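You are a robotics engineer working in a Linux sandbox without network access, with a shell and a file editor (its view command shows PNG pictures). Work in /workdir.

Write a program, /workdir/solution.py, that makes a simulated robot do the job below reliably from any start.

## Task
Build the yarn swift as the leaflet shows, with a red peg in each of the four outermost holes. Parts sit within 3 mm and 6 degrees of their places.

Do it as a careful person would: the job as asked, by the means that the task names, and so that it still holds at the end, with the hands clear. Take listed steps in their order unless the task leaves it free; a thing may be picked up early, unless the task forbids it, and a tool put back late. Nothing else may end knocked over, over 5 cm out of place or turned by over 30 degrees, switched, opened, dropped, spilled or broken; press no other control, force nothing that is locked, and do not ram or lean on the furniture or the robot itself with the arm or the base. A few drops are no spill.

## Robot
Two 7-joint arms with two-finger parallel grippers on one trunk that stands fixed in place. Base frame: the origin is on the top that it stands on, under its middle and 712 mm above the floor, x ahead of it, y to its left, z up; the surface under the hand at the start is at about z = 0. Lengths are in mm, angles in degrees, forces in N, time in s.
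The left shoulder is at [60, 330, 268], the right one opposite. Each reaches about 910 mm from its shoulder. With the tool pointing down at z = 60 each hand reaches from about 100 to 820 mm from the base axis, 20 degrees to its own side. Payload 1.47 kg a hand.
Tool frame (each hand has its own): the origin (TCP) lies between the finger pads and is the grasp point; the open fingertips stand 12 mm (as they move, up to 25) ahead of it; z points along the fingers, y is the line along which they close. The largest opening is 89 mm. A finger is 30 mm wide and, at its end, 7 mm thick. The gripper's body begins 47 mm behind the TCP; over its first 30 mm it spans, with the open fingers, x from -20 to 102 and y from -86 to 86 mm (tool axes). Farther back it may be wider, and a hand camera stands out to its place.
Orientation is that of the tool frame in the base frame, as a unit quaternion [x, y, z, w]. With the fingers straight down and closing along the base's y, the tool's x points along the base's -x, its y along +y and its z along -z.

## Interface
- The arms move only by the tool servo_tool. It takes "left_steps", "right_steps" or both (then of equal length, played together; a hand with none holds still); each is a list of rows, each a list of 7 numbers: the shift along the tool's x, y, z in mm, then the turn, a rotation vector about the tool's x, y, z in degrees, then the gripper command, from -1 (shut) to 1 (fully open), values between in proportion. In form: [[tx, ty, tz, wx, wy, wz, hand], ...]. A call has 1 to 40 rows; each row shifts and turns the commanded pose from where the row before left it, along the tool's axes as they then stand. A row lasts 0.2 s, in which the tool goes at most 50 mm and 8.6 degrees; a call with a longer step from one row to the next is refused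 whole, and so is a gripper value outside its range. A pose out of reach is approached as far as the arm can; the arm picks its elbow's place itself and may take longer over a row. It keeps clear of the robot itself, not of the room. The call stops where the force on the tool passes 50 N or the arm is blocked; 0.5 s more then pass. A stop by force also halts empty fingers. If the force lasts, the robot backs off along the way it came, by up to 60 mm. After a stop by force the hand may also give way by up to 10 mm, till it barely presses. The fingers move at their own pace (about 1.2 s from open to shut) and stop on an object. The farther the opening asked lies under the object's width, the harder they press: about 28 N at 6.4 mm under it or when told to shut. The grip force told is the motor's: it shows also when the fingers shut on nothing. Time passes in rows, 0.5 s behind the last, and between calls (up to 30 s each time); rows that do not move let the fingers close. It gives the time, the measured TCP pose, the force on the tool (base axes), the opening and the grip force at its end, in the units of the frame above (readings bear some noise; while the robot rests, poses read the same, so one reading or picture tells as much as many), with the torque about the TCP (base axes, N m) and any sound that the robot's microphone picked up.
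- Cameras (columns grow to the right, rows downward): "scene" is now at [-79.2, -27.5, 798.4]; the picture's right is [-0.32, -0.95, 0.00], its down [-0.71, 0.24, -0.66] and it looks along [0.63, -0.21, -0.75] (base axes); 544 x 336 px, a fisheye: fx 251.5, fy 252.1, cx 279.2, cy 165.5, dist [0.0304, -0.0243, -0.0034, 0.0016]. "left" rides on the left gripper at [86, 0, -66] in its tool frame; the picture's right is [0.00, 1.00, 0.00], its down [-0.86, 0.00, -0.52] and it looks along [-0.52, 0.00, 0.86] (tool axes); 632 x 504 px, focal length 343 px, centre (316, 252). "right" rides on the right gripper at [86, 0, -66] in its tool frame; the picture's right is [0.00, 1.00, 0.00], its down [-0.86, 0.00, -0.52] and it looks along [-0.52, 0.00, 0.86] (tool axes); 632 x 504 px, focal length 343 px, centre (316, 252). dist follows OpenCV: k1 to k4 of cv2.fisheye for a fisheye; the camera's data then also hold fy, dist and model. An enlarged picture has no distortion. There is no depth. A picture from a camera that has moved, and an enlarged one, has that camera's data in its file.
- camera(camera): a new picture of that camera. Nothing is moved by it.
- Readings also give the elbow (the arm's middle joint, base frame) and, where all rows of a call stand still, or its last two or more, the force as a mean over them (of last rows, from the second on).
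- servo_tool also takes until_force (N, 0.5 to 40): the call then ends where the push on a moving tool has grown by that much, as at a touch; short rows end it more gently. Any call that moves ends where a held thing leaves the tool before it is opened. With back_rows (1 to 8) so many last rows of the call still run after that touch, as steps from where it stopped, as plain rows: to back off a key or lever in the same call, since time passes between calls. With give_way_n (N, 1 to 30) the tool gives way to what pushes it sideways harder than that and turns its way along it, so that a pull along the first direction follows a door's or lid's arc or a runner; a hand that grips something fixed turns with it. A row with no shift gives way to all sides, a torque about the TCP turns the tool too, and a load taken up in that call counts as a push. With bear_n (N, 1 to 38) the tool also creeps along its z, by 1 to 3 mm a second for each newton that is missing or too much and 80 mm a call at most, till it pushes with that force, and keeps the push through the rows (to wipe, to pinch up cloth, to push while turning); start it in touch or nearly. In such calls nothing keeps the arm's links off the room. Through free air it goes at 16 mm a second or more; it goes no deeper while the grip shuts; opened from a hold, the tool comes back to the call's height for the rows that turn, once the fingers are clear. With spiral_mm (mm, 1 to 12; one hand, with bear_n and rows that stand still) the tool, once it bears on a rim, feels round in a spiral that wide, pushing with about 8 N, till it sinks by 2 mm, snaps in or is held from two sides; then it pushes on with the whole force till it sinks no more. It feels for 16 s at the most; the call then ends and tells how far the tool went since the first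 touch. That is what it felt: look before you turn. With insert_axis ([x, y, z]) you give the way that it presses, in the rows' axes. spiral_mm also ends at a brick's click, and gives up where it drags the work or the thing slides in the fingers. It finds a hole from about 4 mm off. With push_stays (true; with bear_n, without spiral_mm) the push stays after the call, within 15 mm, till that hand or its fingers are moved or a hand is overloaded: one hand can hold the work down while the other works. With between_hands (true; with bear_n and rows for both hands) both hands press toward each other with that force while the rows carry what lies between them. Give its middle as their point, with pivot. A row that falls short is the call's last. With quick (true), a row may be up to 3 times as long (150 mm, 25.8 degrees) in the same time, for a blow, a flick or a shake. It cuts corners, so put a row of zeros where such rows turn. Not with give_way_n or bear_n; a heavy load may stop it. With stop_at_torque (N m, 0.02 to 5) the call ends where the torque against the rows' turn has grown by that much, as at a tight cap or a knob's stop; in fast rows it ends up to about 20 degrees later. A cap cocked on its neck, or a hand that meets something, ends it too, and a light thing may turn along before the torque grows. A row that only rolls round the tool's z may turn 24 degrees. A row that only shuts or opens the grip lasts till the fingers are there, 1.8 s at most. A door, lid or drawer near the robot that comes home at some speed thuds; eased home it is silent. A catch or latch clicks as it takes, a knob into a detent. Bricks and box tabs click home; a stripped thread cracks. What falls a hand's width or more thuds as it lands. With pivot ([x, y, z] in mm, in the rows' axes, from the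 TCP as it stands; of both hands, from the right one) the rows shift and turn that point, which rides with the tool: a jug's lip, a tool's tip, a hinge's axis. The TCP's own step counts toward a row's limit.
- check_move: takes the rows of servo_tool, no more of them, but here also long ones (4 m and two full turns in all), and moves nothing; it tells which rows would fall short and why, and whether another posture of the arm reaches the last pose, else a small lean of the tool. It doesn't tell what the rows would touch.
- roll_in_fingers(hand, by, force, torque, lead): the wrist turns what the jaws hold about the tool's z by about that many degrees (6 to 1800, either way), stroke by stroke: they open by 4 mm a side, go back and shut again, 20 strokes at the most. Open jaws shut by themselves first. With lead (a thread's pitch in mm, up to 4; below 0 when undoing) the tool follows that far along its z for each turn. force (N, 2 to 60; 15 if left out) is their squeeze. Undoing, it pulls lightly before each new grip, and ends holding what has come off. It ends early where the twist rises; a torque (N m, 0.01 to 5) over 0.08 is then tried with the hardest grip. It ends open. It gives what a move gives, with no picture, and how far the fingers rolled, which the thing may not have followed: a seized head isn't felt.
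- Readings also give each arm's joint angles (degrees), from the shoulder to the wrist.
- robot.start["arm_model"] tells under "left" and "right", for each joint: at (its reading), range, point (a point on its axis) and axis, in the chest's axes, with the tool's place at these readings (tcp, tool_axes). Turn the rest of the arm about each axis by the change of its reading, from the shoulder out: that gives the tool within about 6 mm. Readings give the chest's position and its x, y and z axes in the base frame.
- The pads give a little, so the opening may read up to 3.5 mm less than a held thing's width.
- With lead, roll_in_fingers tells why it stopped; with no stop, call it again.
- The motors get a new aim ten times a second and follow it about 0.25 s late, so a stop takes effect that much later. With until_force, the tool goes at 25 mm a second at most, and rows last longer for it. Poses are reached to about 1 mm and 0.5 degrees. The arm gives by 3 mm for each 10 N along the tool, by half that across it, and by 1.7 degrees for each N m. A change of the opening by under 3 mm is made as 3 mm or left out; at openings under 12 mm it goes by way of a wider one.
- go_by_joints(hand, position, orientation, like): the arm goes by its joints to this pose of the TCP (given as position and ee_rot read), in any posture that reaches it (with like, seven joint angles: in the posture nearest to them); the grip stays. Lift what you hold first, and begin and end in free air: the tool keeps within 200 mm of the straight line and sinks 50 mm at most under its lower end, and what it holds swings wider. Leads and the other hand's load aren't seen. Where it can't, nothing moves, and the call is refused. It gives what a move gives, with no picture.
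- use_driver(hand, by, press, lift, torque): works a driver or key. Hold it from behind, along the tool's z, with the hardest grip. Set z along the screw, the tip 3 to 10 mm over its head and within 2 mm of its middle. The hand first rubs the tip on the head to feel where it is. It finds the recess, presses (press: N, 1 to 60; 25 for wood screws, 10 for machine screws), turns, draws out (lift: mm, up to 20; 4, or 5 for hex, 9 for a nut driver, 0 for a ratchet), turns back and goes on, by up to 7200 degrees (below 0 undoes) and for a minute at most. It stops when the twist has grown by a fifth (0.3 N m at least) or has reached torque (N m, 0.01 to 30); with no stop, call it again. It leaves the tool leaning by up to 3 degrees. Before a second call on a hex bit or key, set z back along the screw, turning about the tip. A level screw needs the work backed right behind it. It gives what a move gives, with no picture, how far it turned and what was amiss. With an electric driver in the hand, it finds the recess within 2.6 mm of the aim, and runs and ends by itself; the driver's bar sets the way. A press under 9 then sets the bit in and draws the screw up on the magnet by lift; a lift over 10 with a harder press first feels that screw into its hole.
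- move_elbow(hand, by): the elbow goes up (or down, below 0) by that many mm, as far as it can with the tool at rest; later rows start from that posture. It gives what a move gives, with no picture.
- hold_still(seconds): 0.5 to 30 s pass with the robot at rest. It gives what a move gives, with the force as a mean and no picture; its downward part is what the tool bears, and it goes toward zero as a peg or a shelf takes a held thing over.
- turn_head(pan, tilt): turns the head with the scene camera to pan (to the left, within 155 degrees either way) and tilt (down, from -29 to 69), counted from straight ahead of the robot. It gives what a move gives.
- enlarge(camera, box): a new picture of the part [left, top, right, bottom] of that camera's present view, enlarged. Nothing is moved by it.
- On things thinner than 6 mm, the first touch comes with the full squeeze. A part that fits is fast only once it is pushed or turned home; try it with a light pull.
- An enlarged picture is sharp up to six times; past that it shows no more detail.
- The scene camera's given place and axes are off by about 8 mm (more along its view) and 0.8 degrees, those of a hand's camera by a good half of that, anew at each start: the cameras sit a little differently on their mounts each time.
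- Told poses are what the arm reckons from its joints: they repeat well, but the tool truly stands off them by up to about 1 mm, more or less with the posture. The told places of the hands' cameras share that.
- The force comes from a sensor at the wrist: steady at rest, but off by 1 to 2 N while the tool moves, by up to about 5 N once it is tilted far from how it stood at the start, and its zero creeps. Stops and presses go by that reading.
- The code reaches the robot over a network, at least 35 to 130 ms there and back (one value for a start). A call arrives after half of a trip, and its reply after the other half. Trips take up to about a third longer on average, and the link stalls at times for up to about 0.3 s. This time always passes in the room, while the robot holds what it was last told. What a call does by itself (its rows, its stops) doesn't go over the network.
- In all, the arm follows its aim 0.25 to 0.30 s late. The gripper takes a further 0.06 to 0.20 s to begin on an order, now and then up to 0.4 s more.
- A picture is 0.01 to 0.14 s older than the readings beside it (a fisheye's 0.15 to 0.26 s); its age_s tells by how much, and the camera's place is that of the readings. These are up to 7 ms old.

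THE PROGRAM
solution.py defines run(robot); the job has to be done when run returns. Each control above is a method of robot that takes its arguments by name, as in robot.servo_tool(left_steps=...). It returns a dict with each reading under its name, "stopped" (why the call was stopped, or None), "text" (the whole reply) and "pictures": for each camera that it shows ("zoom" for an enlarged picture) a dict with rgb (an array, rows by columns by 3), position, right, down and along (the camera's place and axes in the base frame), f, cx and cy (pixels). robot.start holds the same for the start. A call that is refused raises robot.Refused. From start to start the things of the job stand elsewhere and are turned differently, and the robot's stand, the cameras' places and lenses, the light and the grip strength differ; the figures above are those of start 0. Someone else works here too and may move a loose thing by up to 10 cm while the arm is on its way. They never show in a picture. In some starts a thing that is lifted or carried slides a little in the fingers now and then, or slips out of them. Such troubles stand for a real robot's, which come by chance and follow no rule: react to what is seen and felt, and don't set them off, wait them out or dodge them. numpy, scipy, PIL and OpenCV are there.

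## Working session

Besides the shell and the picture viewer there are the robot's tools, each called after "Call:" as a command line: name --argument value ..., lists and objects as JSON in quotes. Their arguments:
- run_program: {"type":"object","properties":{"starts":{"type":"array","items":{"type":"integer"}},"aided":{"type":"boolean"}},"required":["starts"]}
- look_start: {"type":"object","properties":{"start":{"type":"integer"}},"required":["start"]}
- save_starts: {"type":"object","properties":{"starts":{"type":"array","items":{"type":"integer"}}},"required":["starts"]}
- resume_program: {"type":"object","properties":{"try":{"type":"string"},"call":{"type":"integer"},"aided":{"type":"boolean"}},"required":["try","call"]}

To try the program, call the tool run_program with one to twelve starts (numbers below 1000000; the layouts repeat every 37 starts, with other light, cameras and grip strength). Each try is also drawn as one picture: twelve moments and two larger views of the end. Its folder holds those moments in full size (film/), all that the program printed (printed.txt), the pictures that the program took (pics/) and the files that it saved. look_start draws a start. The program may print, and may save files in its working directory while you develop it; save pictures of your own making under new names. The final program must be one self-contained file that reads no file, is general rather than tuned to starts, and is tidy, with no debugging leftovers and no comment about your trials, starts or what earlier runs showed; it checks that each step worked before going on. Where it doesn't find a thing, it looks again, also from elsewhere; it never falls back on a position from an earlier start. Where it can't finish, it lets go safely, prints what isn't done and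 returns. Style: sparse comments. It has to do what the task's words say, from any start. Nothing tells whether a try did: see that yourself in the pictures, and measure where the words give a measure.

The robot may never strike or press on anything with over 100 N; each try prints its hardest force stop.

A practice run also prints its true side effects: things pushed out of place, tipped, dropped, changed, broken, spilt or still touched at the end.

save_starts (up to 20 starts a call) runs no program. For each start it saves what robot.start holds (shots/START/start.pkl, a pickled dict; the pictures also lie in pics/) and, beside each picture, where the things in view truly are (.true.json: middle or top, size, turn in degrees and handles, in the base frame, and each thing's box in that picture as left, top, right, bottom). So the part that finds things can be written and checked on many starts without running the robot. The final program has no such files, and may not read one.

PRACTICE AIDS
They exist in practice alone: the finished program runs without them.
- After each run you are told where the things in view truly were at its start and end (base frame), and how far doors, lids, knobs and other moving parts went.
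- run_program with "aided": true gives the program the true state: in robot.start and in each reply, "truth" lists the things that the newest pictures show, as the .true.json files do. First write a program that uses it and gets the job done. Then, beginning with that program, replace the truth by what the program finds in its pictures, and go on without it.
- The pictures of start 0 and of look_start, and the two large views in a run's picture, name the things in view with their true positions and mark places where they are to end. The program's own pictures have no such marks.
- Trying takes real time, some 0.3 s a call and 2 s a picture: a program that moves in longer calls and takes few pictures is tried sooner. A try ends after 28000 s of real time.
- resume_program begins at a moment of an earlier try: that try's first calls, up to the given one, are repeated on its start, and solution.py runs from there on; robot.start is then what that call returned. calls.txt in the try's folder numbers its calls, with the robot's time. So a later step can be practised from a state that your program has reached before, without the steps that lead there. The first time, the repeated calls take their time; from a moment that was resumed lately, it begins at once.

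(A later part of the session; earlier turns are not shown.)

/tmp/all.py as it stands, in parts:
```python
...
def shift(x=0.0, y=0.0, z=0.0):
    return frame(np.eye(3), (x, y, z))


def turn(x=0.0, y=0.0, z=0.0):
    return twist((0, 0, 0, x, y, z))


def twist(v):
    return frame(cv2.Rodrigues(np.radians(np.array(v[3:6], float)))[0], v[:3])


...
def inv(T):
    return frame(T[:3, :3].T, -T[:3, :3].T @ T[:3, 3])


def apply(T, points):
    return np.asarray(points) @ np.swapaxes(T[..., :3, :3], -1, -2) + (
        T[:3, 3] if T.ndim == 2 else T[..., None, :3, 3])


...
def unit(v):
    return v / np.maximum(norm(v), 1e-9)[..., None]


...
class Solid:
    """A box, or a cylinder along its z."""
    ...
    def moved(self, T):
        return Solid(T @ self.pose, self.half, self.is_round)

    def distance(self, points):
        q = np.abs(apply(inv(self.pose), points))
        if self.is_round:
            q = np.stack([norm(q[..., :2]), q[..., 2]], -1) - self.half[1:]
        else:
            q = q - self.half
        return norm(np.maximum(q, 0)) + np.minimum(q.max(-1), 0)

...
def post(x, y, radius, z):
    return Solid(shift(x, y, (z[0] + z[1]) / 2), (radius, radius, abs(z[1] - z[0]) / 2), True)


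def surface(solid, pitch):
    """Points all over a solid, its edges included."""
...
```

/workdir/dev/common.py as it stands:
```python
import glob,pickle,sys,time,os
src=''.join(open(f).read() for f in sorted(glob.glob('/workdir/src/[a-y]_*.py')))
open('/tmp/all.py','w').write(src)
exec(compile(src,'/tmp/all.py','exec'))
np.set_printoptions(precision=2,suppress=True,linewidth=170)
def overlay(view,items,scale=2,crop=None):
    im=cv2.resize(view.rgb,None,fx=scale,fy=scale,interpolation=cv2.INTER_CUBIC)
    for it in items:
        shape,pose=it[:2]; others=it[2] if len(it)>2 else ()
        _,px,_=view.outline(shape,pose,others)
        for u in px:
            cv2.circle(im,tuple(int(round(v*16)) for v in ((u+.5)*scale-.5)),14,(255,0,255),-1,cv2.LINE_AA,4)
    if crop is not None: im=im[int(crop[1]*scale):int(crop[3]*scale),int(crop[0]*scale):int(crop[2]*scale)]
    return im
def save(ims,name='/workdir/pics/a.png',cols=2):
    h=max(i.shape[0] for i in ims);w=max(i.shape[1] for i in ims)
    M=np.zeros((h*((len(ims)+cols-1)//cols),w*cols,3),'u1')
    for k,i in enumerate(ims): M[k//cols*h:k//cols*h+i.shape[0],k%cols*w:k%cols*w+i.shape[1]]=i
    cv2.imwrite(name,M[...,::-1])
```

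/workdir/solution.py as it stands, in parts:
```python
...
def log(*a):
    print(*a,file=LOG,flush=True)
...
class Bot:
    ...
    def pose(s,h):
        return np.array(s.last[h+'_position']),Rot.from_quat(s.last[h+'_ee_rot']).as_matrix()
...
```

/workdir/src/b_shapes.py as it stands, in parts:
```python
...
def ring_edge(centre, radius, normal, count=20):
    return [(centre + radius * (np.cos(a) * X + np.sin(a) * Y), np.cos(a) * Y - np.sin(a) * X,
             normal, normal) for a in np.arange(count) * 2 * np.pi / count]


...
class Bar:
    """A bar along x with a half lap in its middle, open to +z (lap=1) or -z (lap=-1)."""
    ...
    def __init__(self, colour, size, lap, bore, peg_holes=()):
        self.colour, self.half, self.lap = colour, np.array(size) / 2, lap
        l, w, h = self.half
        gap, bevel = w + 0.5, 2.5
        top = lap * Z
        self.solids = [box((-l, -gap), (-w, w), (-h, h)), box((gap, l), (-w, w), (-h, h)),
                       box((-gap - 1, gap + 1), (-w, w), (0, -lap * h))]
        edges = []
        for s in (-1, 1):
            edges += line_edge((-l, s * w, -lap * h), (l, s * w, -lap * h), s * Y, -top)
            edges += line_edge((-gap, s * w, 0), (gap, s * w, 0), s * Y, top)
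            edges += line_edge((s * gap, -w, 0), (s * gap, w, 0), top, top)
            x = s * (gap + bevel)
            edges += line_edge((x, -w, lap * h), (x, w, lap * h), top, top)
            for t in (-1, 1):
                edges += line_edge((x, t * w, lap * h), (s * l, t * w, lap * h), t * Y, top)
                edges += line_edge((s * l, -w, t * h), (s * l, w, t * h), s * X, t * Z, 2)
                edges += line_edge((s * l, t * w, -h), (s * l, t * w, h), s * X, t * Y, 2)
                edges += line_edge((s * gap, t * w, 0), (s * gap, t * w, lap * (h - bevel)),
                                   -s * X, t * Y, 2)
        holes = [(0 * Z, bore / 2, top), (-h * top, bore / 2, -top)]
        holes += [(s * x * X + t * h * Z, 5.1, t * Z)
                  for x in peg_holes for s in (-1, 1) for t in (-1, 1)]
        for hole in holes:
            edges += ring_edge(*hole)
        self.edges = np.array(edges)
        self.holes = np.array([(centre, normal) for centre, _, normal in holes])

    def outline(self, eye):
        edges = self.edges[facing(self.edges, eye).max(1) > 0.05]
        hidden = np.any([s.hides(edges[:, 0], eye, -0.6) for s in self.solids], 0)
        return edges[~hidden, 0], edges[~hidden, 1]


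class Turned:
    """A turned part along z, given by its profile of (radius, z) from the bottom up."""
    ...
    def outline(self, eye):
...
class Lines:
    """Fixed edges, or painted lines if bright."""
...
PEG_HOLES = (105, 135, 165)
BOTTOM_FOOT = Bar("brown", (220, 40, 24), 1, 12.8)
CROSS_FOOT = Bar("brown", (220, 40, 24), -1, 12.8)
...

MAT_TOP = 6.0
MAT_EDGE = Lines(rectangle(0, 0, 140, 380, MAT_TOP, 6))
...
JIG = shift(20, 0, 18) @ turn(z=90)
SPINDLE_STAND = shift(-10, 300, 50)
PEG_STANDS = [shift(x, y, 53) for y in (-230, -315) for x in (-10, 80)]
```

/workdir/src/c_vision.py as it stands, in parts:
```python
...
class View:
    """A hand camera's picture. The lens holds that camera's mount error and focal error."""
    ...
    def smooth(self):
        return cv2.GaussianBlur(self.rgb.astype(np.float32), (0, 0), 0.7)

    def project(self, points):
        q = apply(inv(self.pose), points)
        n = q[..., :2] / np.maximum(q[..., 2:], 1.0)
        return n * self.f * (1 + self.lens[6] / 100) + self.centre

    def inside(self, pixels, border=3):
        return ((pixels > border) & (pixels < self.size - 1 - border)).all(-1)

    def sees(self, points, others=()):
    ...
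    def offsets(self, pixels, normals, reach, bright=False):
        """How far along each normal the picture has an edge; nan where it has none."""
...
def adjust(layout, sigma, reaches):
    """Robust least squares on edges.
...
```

View /workdir/pics/a.png

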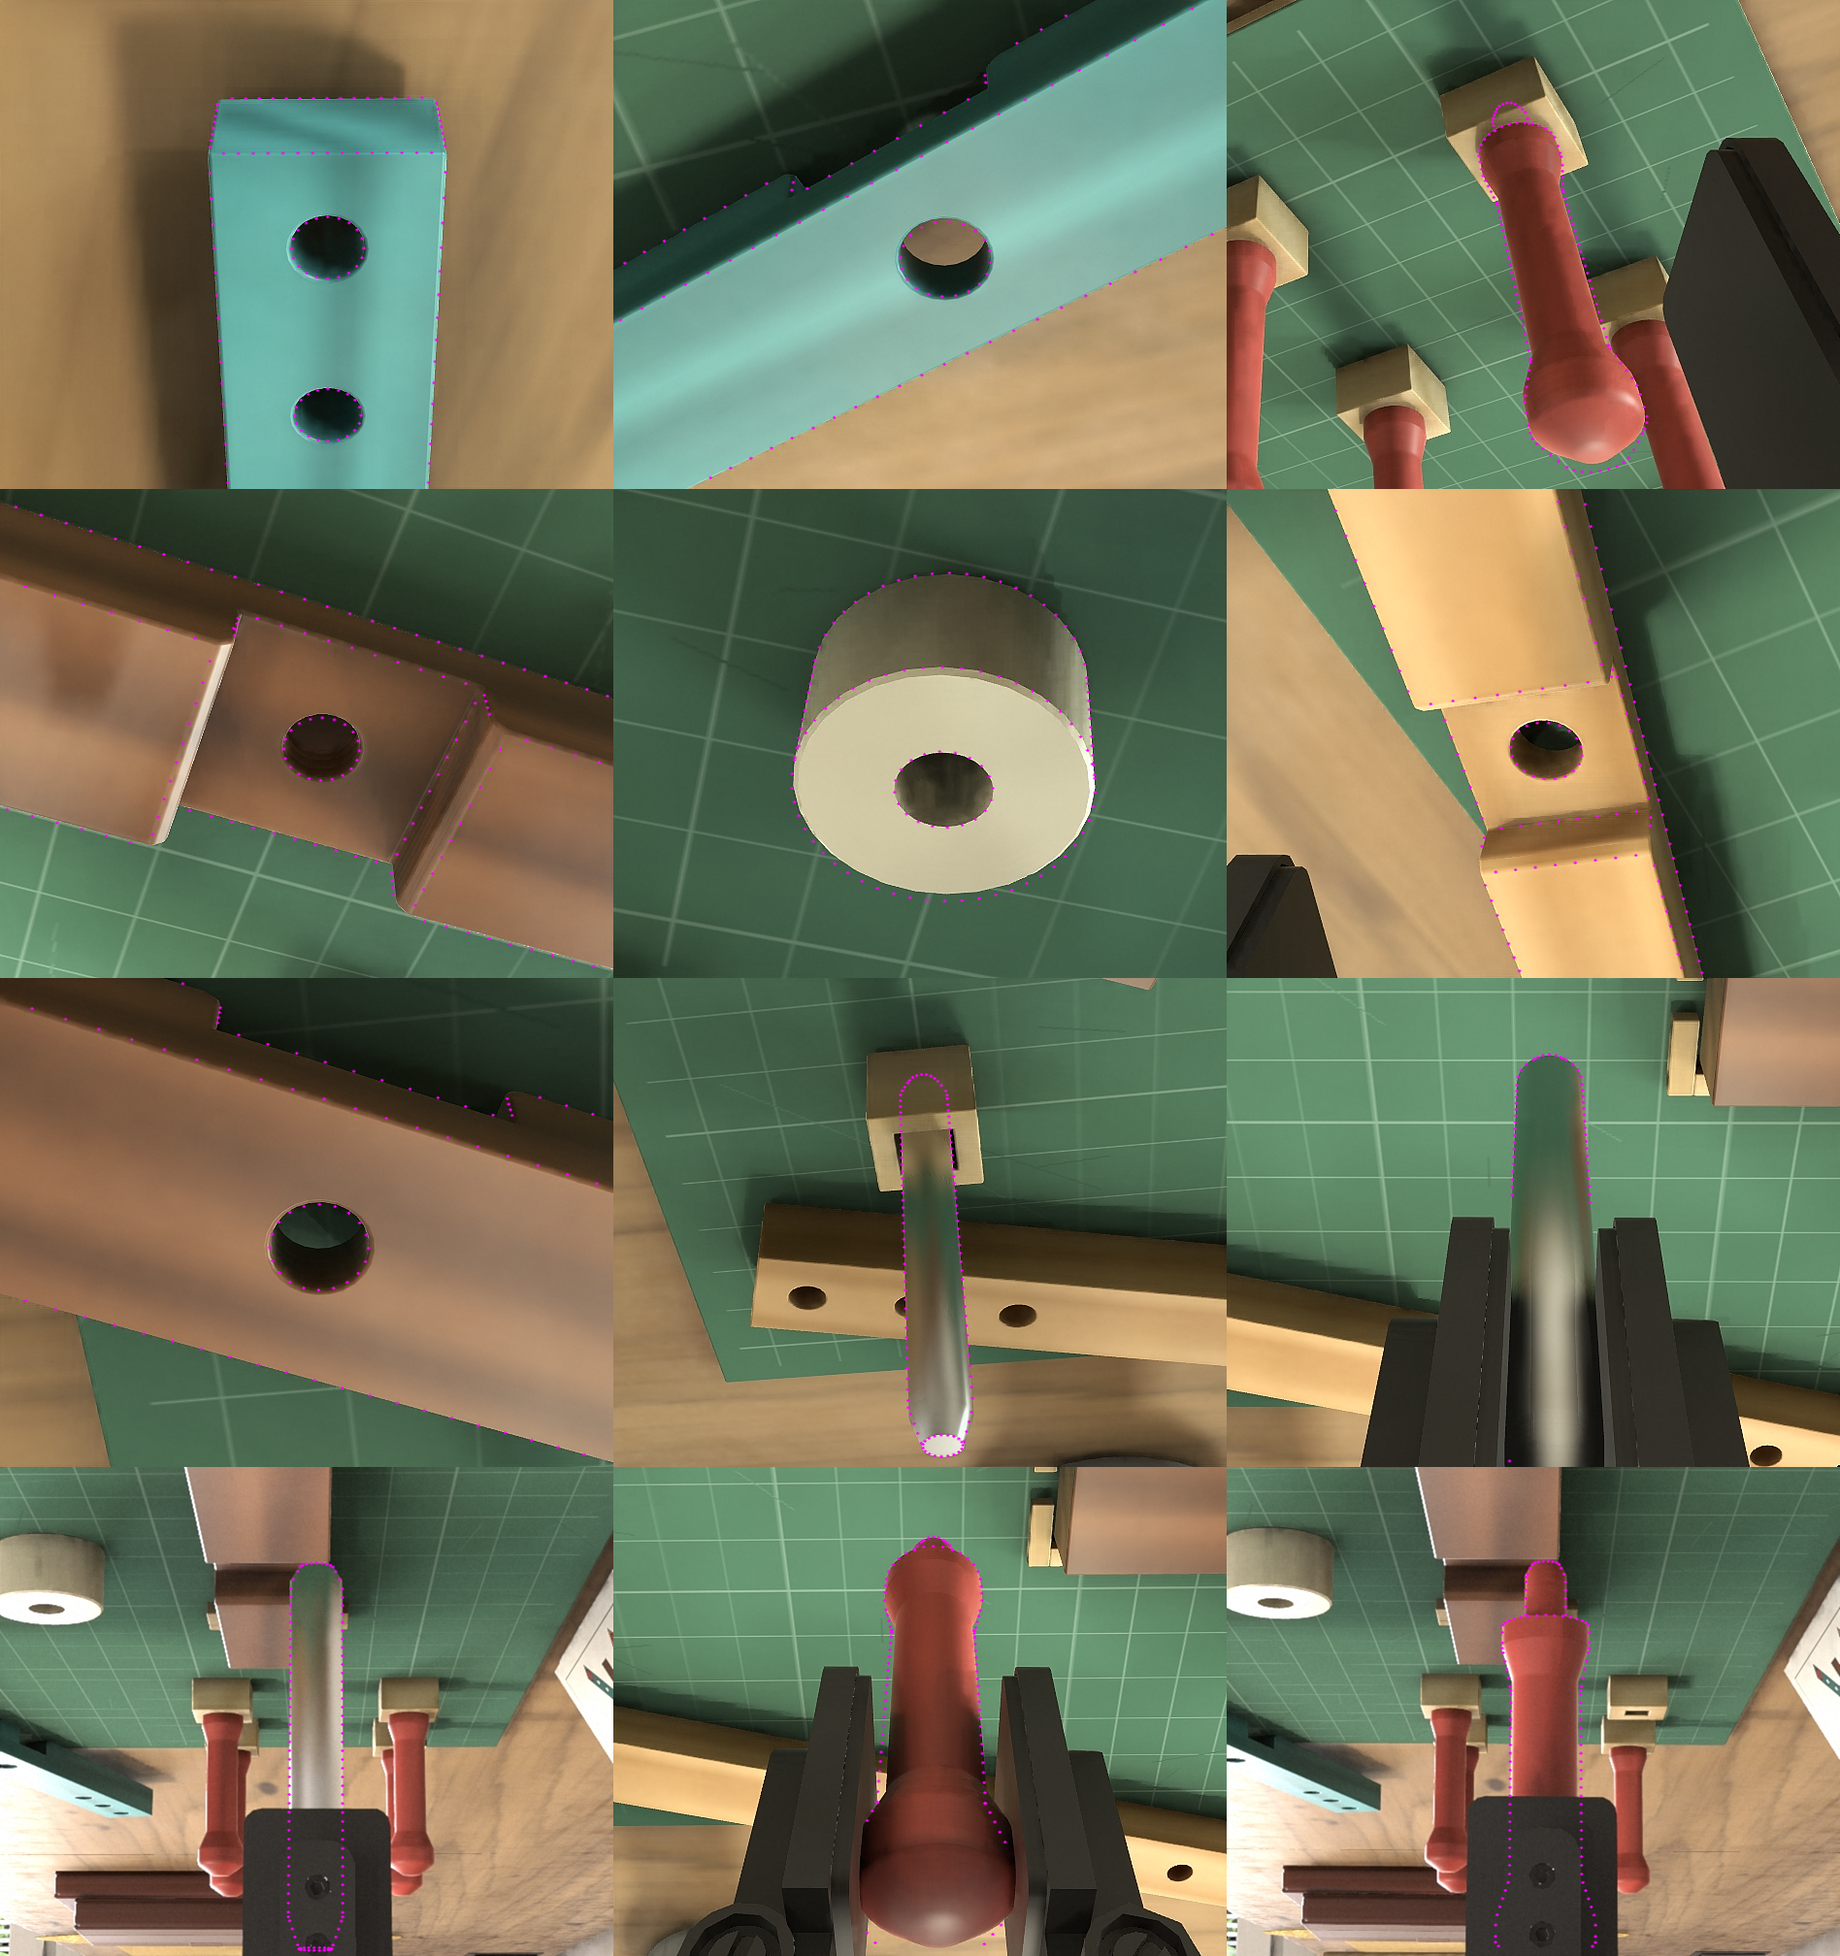

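```bash
cd /workdir; cat > dev/dim2.py <<'E'
__name__='x'
import io,contextlib
with contextlib.redirect_stdout(io.StringIO()): exec(open('/workdir/dev/dim.py').read())
from scipy.optimize import least_squares
from scipy.spatial import cKDTree
def shapefit(make,p0,ds,others=lambda d:()):
    p=np.array(p0,float); X0=np.zeros(6*len(ds))
    for reach in (10,6,4,3,3):
        meas=[]
        for i,d in enumerate(ds):
            v=d['v']; _,px,n=v.outline(make(p),d['T']@twist(X0[6*i:6*i+6]),others(d)); o=v.offsets(px,n,reach); ok=np.isfinite(o); meas.append(((px+o[:,None]*n)[ok],n[ok]))
        def res(x):
            sh=make(x[:len(p)]); out=[]
            for i,d in enumerate(ds):
                t=x[len(p)+6*i:len(p)+6*i+6]
                _,px,n=d['v'].outline(sh,d['T']@twist(t)); m,mn=meas[i]
                f=lambda q,n:np.c_[q,8*(n[:,0]**2-n[:,1]**2),16*n[:,0]*n[:,1]]
                j=cKDTree(f(px,n)).query(f(m,mn))[1]; out.append(((m-px[j])*n[j]).sum(1)*np.sign((n[j]*mn).sum(1))); out.append(t*0.7)
            return np.concatenate(out+[(x[:len(p)]-p0)*0.3])
        x0=np.r_[p,X0]
        def jac(x):
            r=res(x); return np.clip(np.stack([(res(x+1e-4*e)-r)/1e-4 for e in np.eye(len(x))],1),-30,30)
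        r=least_squares(res,x0,jac,loss='cauchy',f_scale=reach/6,max_nfev=6); p=r.x[:len(p)]; X0=r.x[len(p):]
    print(p,X0,np.median(np.abs(r.fun)))
    return [overlay(d['v'],[(make(p),d['T']@twist(X0[6*i:6*i+6]),others(d))],1)[:,200:450] for i,d in enumerate(ds)]
G=lambda k:[d for d in D if k in d['tag'] and 'T' in d]
def oth(d):
    if 'side' in d['tag']: return [box((280,320),(-120,-80),(131,300))]
    if 'held' in d['tag']: return []
    return [box((-16,16),(-16,16),(-60,-32 if 'peg' in d['tag'] else -21)).moved(d['T'])]
ims=shapefit(lambda p:Turned('red',[(p[0],-46),(p[1],p[2]),(p[1],p[3]),(p[4],p[3]),(p[4],p[5]),(p[6],p[7]),(p[6],p[8]),(11,p[9]),(p[10],p[11]),(p[12],46)],[]),[3,4.5,-43,-32,10,-27,7,-17,25,35,10,41,4],G('peg'),oth)
ims+=shapefit(lambda p:Turned('red',[(p[0],-44),(p[1],p[2]),(p[1],p[3]),(p[4],44)],[]),[4,6,-41,37,3.6],G('spindle'),oth)
save(ims,cols=6)
# holes: radius and centre offset
for k,sh in (('teal',TEAL_ARM),('plain',PLAIN_ARM),('cross',CROSS_FOOT),('bottom',BOTTOM_FOOT),('collar',COLLAR)):
    for d in G(k):
        v=d['v']
        for c,n in sh.holes:
            if n[2]>0 and v.inside(v.project(apply(d['T'],c))):
                r=5.3 if abs(c[0])>1 else 6.7
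                a=v.outline(Lines(ring_edge(c,r,n,40)),d['T']); b=v.outline(Lines(ring_edge(c,r+1,n,40)),d['T'])
                o=v.offsets(a[1],a[2],5)/((b[1]-a[1])*a[2]).sum(1); print(k,c,round(r+np.nanmedian(o),2),np.round(o[::5],2))
E
python3 dev/dim2.py
```

```text
[  3.54   4.91 -43.53 -31.11  10.   -26.36   7.48 -17.19  25.99  34.36  10.67  41.24   4.21] [-0.13  0.02 -0.07 -0.01  0.09 -0.01  0.31 -0.41 -0.23  0.77  1.16  0.   -0.44  0.12  0.16  0.13 -0.67 -0.03] 0.15459240897362686
[  4.13   6.04 -41.1   34.36   3.8 ] [-0.7   0.04 -0.45 -0.01 -0.33  0.   -0.81 -0.02 -0.09  0.03 -0.19  0.   -0.    0.49  0.26 -0.03  0.1  -0.  ] 0.11891789118244106
teal [135.   0.   9.] 5.28 [-0.05 -0.03  0.06 -0.23 -0.23 -0.01  0.11 -0.02]
teal [165.   0.   9.] 5.3 [ 0.03  0.    0.1  -0.14  0.02  0.09  0.4  -0.05]
teal [0. 0. 9.] 6.83 [-0.21  0.25  0.33  0.01 -0.28  0.28  0.18  0.1 ]
plain [0. 0. 0.] 6.68 [-0.36 -0.2  -0.15  0.12  0.13 -0.    0.    0.07]
cross [ 0.  0. 12.] 6.65 [-0.01 -0.15  0.02 -0.05 -0.27 -0.29  0.36  0.47]
bottom [0. 0. 0.] 6.73 [-0.32 -0.   -0.01  0.04  0.1  -0.03  0.42  0.26]
collar [ 0.  0. 11.] 6.43 [-0.36 -0.33 -0.21 -0.26 -0.37 -0.32 -0.17 -0.25]
```

View /workdir/pics/a.png

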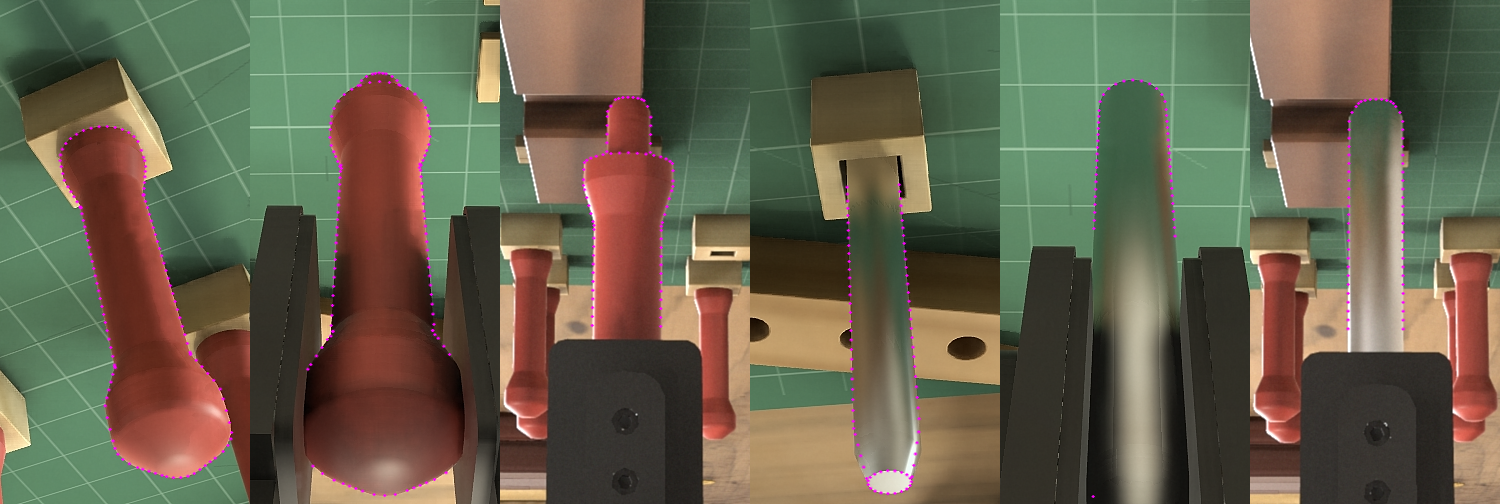

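```bash
cd /workdir
python3 - <<'E'
s=open('src/b_shapes.py').read()
a=s.index('BOTTOM_FOOT = '); b=s.index('MAT_TOP = ')
s=s[:a]+'''BOTTOM_FOOT = Bar("brown", (220, 40, 24), 1, 13.3)
CROSS_FOOT = Bar("brown", (220, 40, 24), -1, 13.3)
PLAIN_ARM = Bar("beech", (360, 32, 18), 1, 13.4, PEG_HOLES)
TEAL_ARM = Bar("teal", (360, 32, 18), -1, 13.4, PEG_HOLES)
COLLAR = Turned("cream", [(19, -11), (20, -10), (20, 10), (19, 11)],
                [post(0, 0, 20, (-11, 11))], bore=13)
SPINDLE = Turned("steel", [(4.1, -44), (6, -41), (6, 34.3), (3.8, 44)], [post(0, 0, 6, (-44, 44))])
PEG = Turned("red", [(3.5, -46), (4.95, -43.5), (4.95, -31), (10, -31), (10, -26.5), (7.5, -17),
                     (7.5, 26), (11, 34.5), (10.7, 41), (4.2, 46)],
             [post(0, 0, 5, (-46, -31)), post(0, 0, 10, (-31, -22)), post(0, 0, 7.5, (-22, 30)),
              post(0, 0, 11, (30, 46))])

'''+s[b:]
s=s.replace("5.1, t * Z","5.3, t * Z").replace("gap, bevel = w + 0.5, 2.5","gap, bevel = w + 0.4, 2.0")
open('src/b_shapes.py','w').write(s)
E
cat > dev/col.py <<'E'
exec(open('/workdir/dev/common.py').read())
NAMES={'swift cross foot':CROSS_FOOT,'swift collar':COLLAR,'plain swift arm':PLAIN_ARM,'teal swift arm':TEAL_ARM,'swift peg':PEG,'swift spindle':SPINDLE,'swift bottom foot':BOTTOM_FOOT}
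S={}
for s in (1,2,3,5,10,12,14,16,19,22,26,30):
    D=pickle.load(open(f'runs/008_start{s}/data.pkl','rb'))
    yb=min(t['centre'][1] for t in D[-2]['truth'] if t['name']=='swift peg')+315
    lens=np.zeros(7); V=[View(d['pic'],lens,89) for d in D if d['tag'] in('survey','cal')]
    B0=shift(265,yb,0)
    def layout(x):
        lens[:]=x[:7]; B=B0@twist(x[7:])
        return [(v,sh,B@T,()) for v in V for sh,T in [(MAT_EDGE,np.eye(4)),(BOTTOM_FOOT,JIG)]+[(PEG,p) for p in PEG_STANDS]]
    x=adjust(layout,[5,5,5,1,1,1,0, 3,3,0,0,0,1],(10,6,4,3,2,2))
    parts=[(NAMES[t['name']],shift(*t['centre'])@turn(z=t['yaw'])) for t in D[-2]['truth'] if t['name'] in NAMES and 'spindle' not in t['name']]+[(SPINDLE,B0@SPINDLE_STAND)]
    sol=[so.moved(T) for sh,T in parts for so in sh.solids]
    ms=[]
    for v in V:
        def samp(P,others):
            P=P[v.sees(P,others)]; u=np.round(v.project(P)).astype(int); return np.log(v.smooth[u[:,1],u[:,0]]+8)
        rng=np.random.default_rng(0)
        mat=samp(apply(B0,np.c_[rng.uniform(-135,135,500),rng.uniform(-375,375,500),np.full(500,6)]),sol); m=np.median(mat,0); ms.append([m[0]-m[1],m[2]-m[1],m[1]])
        S.setdefault('mat',[]).append(mat-m)
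        P=np.c_[rng.uniform(-150,250,300),rng.uniform(400,600,300)*rng.choice([-1,1],300),np.zeros(300)]
        S.setdefault('table',[]).append(samp(apply(B0,P),sol)-m)
        for sh,T in parts:
            P=np.vstack([surface(Solid(so.pose,so.half,so.is_round),5) for so in sh.solids])
            if sh.is_round: P=P[P[:,2]>-18]
            e=v.pose[:3,3]; Pw=apply(T,P); Q=apply(inv(T),Pw+unit(Pw-e)*4)
            ok=np.min([so.distance(Q) for so in sh.solids],0)<-1.5
            S.setdefault(sh.colour,[]).append(samp(Pw[ok],sol)-m)
    print(s,np.mean(ms,0),np.std(ms,0))
im=np.full((800,1600,3),255,'u1')
col=dict(mat=(0,150,0),table=(120,120,0),brown=(120,40,0),beech=(255,170,0),teal=(0,160,200),red=(255,0,0),cream=(200,0,200),steel=(0,0,0))
for k in col:
    a=np.vstack(S[k]); f=np.c_[a[:,0]-a[:,1],a[:,2]-a[:,1],a[:,1]]
    print(k,len(a),np.percentile(f,[10,50,90],axis=0).T.ravel())
    for p in f[np.random.permutation(len(f))[:1500]]:
        cv2.circle(im,(int(200+p[0]*330),int(300-p[1]*600)),1,col[k],-1)
        cv2.circle(im,(int(1000+p[0]*330),int(350-p[2]*250)),1,col[k],-1)
save([im],cols=1)
E
python3 dev/col.py
```

```text
1 [-0.31 -0.26  4.73] [0.01 0.   0.06]
2 [-0.26 -0.25  4.53] [0.01 0.01 0.11]
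3 [-0.34 -0.14  4.59] [0.   0.   0.05]
5 [-0.33 -0.2   4.56] [0.01 0.01 0.06]
10 [-0.4  -0.15  4.57] [0.   0.   0.05]
12 [-0.33 -0.19  4.51] [0.02 0.   0.06]
14 [-0.28 -0.24  4.67] [0.01 0.   0.06]
16 [-0.33 -0.22  4.4 ] [0.01 0.01 0.06]
19 [-0.28 -0.25  4.49] [0.01 0.01 0.07]
22 [-0.39 -0.17  4.71] [0.   0.   0.07]
26 [-0.29 -0.25  4.49] [0.01 0.   0.06]
30 [-0.31 -0.2   4.51] [0.01 0.   0.04]
mat 23405 [-0.03 -0.01  0.06 -0.03 -0.    0.02 -0.36  0.    0.16]
table 6962 [ 0.49  0.53  0.56 -0.12 -0.09 -0.02 -0.05  0.2   0.4 ]
brown 40603 [ 0.55  0.62  0.67 -0.14 -0.03  0.05 -0.66 -0.13  0.12]
beech 35845 [ 0.51  0.55  0.6  -0.3  -0.16 -0.09 -0.72  0.31  0.53]
teal 31967 [-0.24 -0.07  0.1   0.09  0.18  0.2  -0.72  0.39  0.64]
red 8217 [ 0.82  1.04  1.1  -0.02  0.04  0.12 -0.77 -0.44  0.11]
cream 4194 [ 0.33  0.37  0.39 -0.03  0.06  0.11 -0.25  0.69  0.82]
steel 2004 [ 0.1   0.32  0.43 -0.1  -0.02  0.14 -0.34 -0.12  0.36]
```

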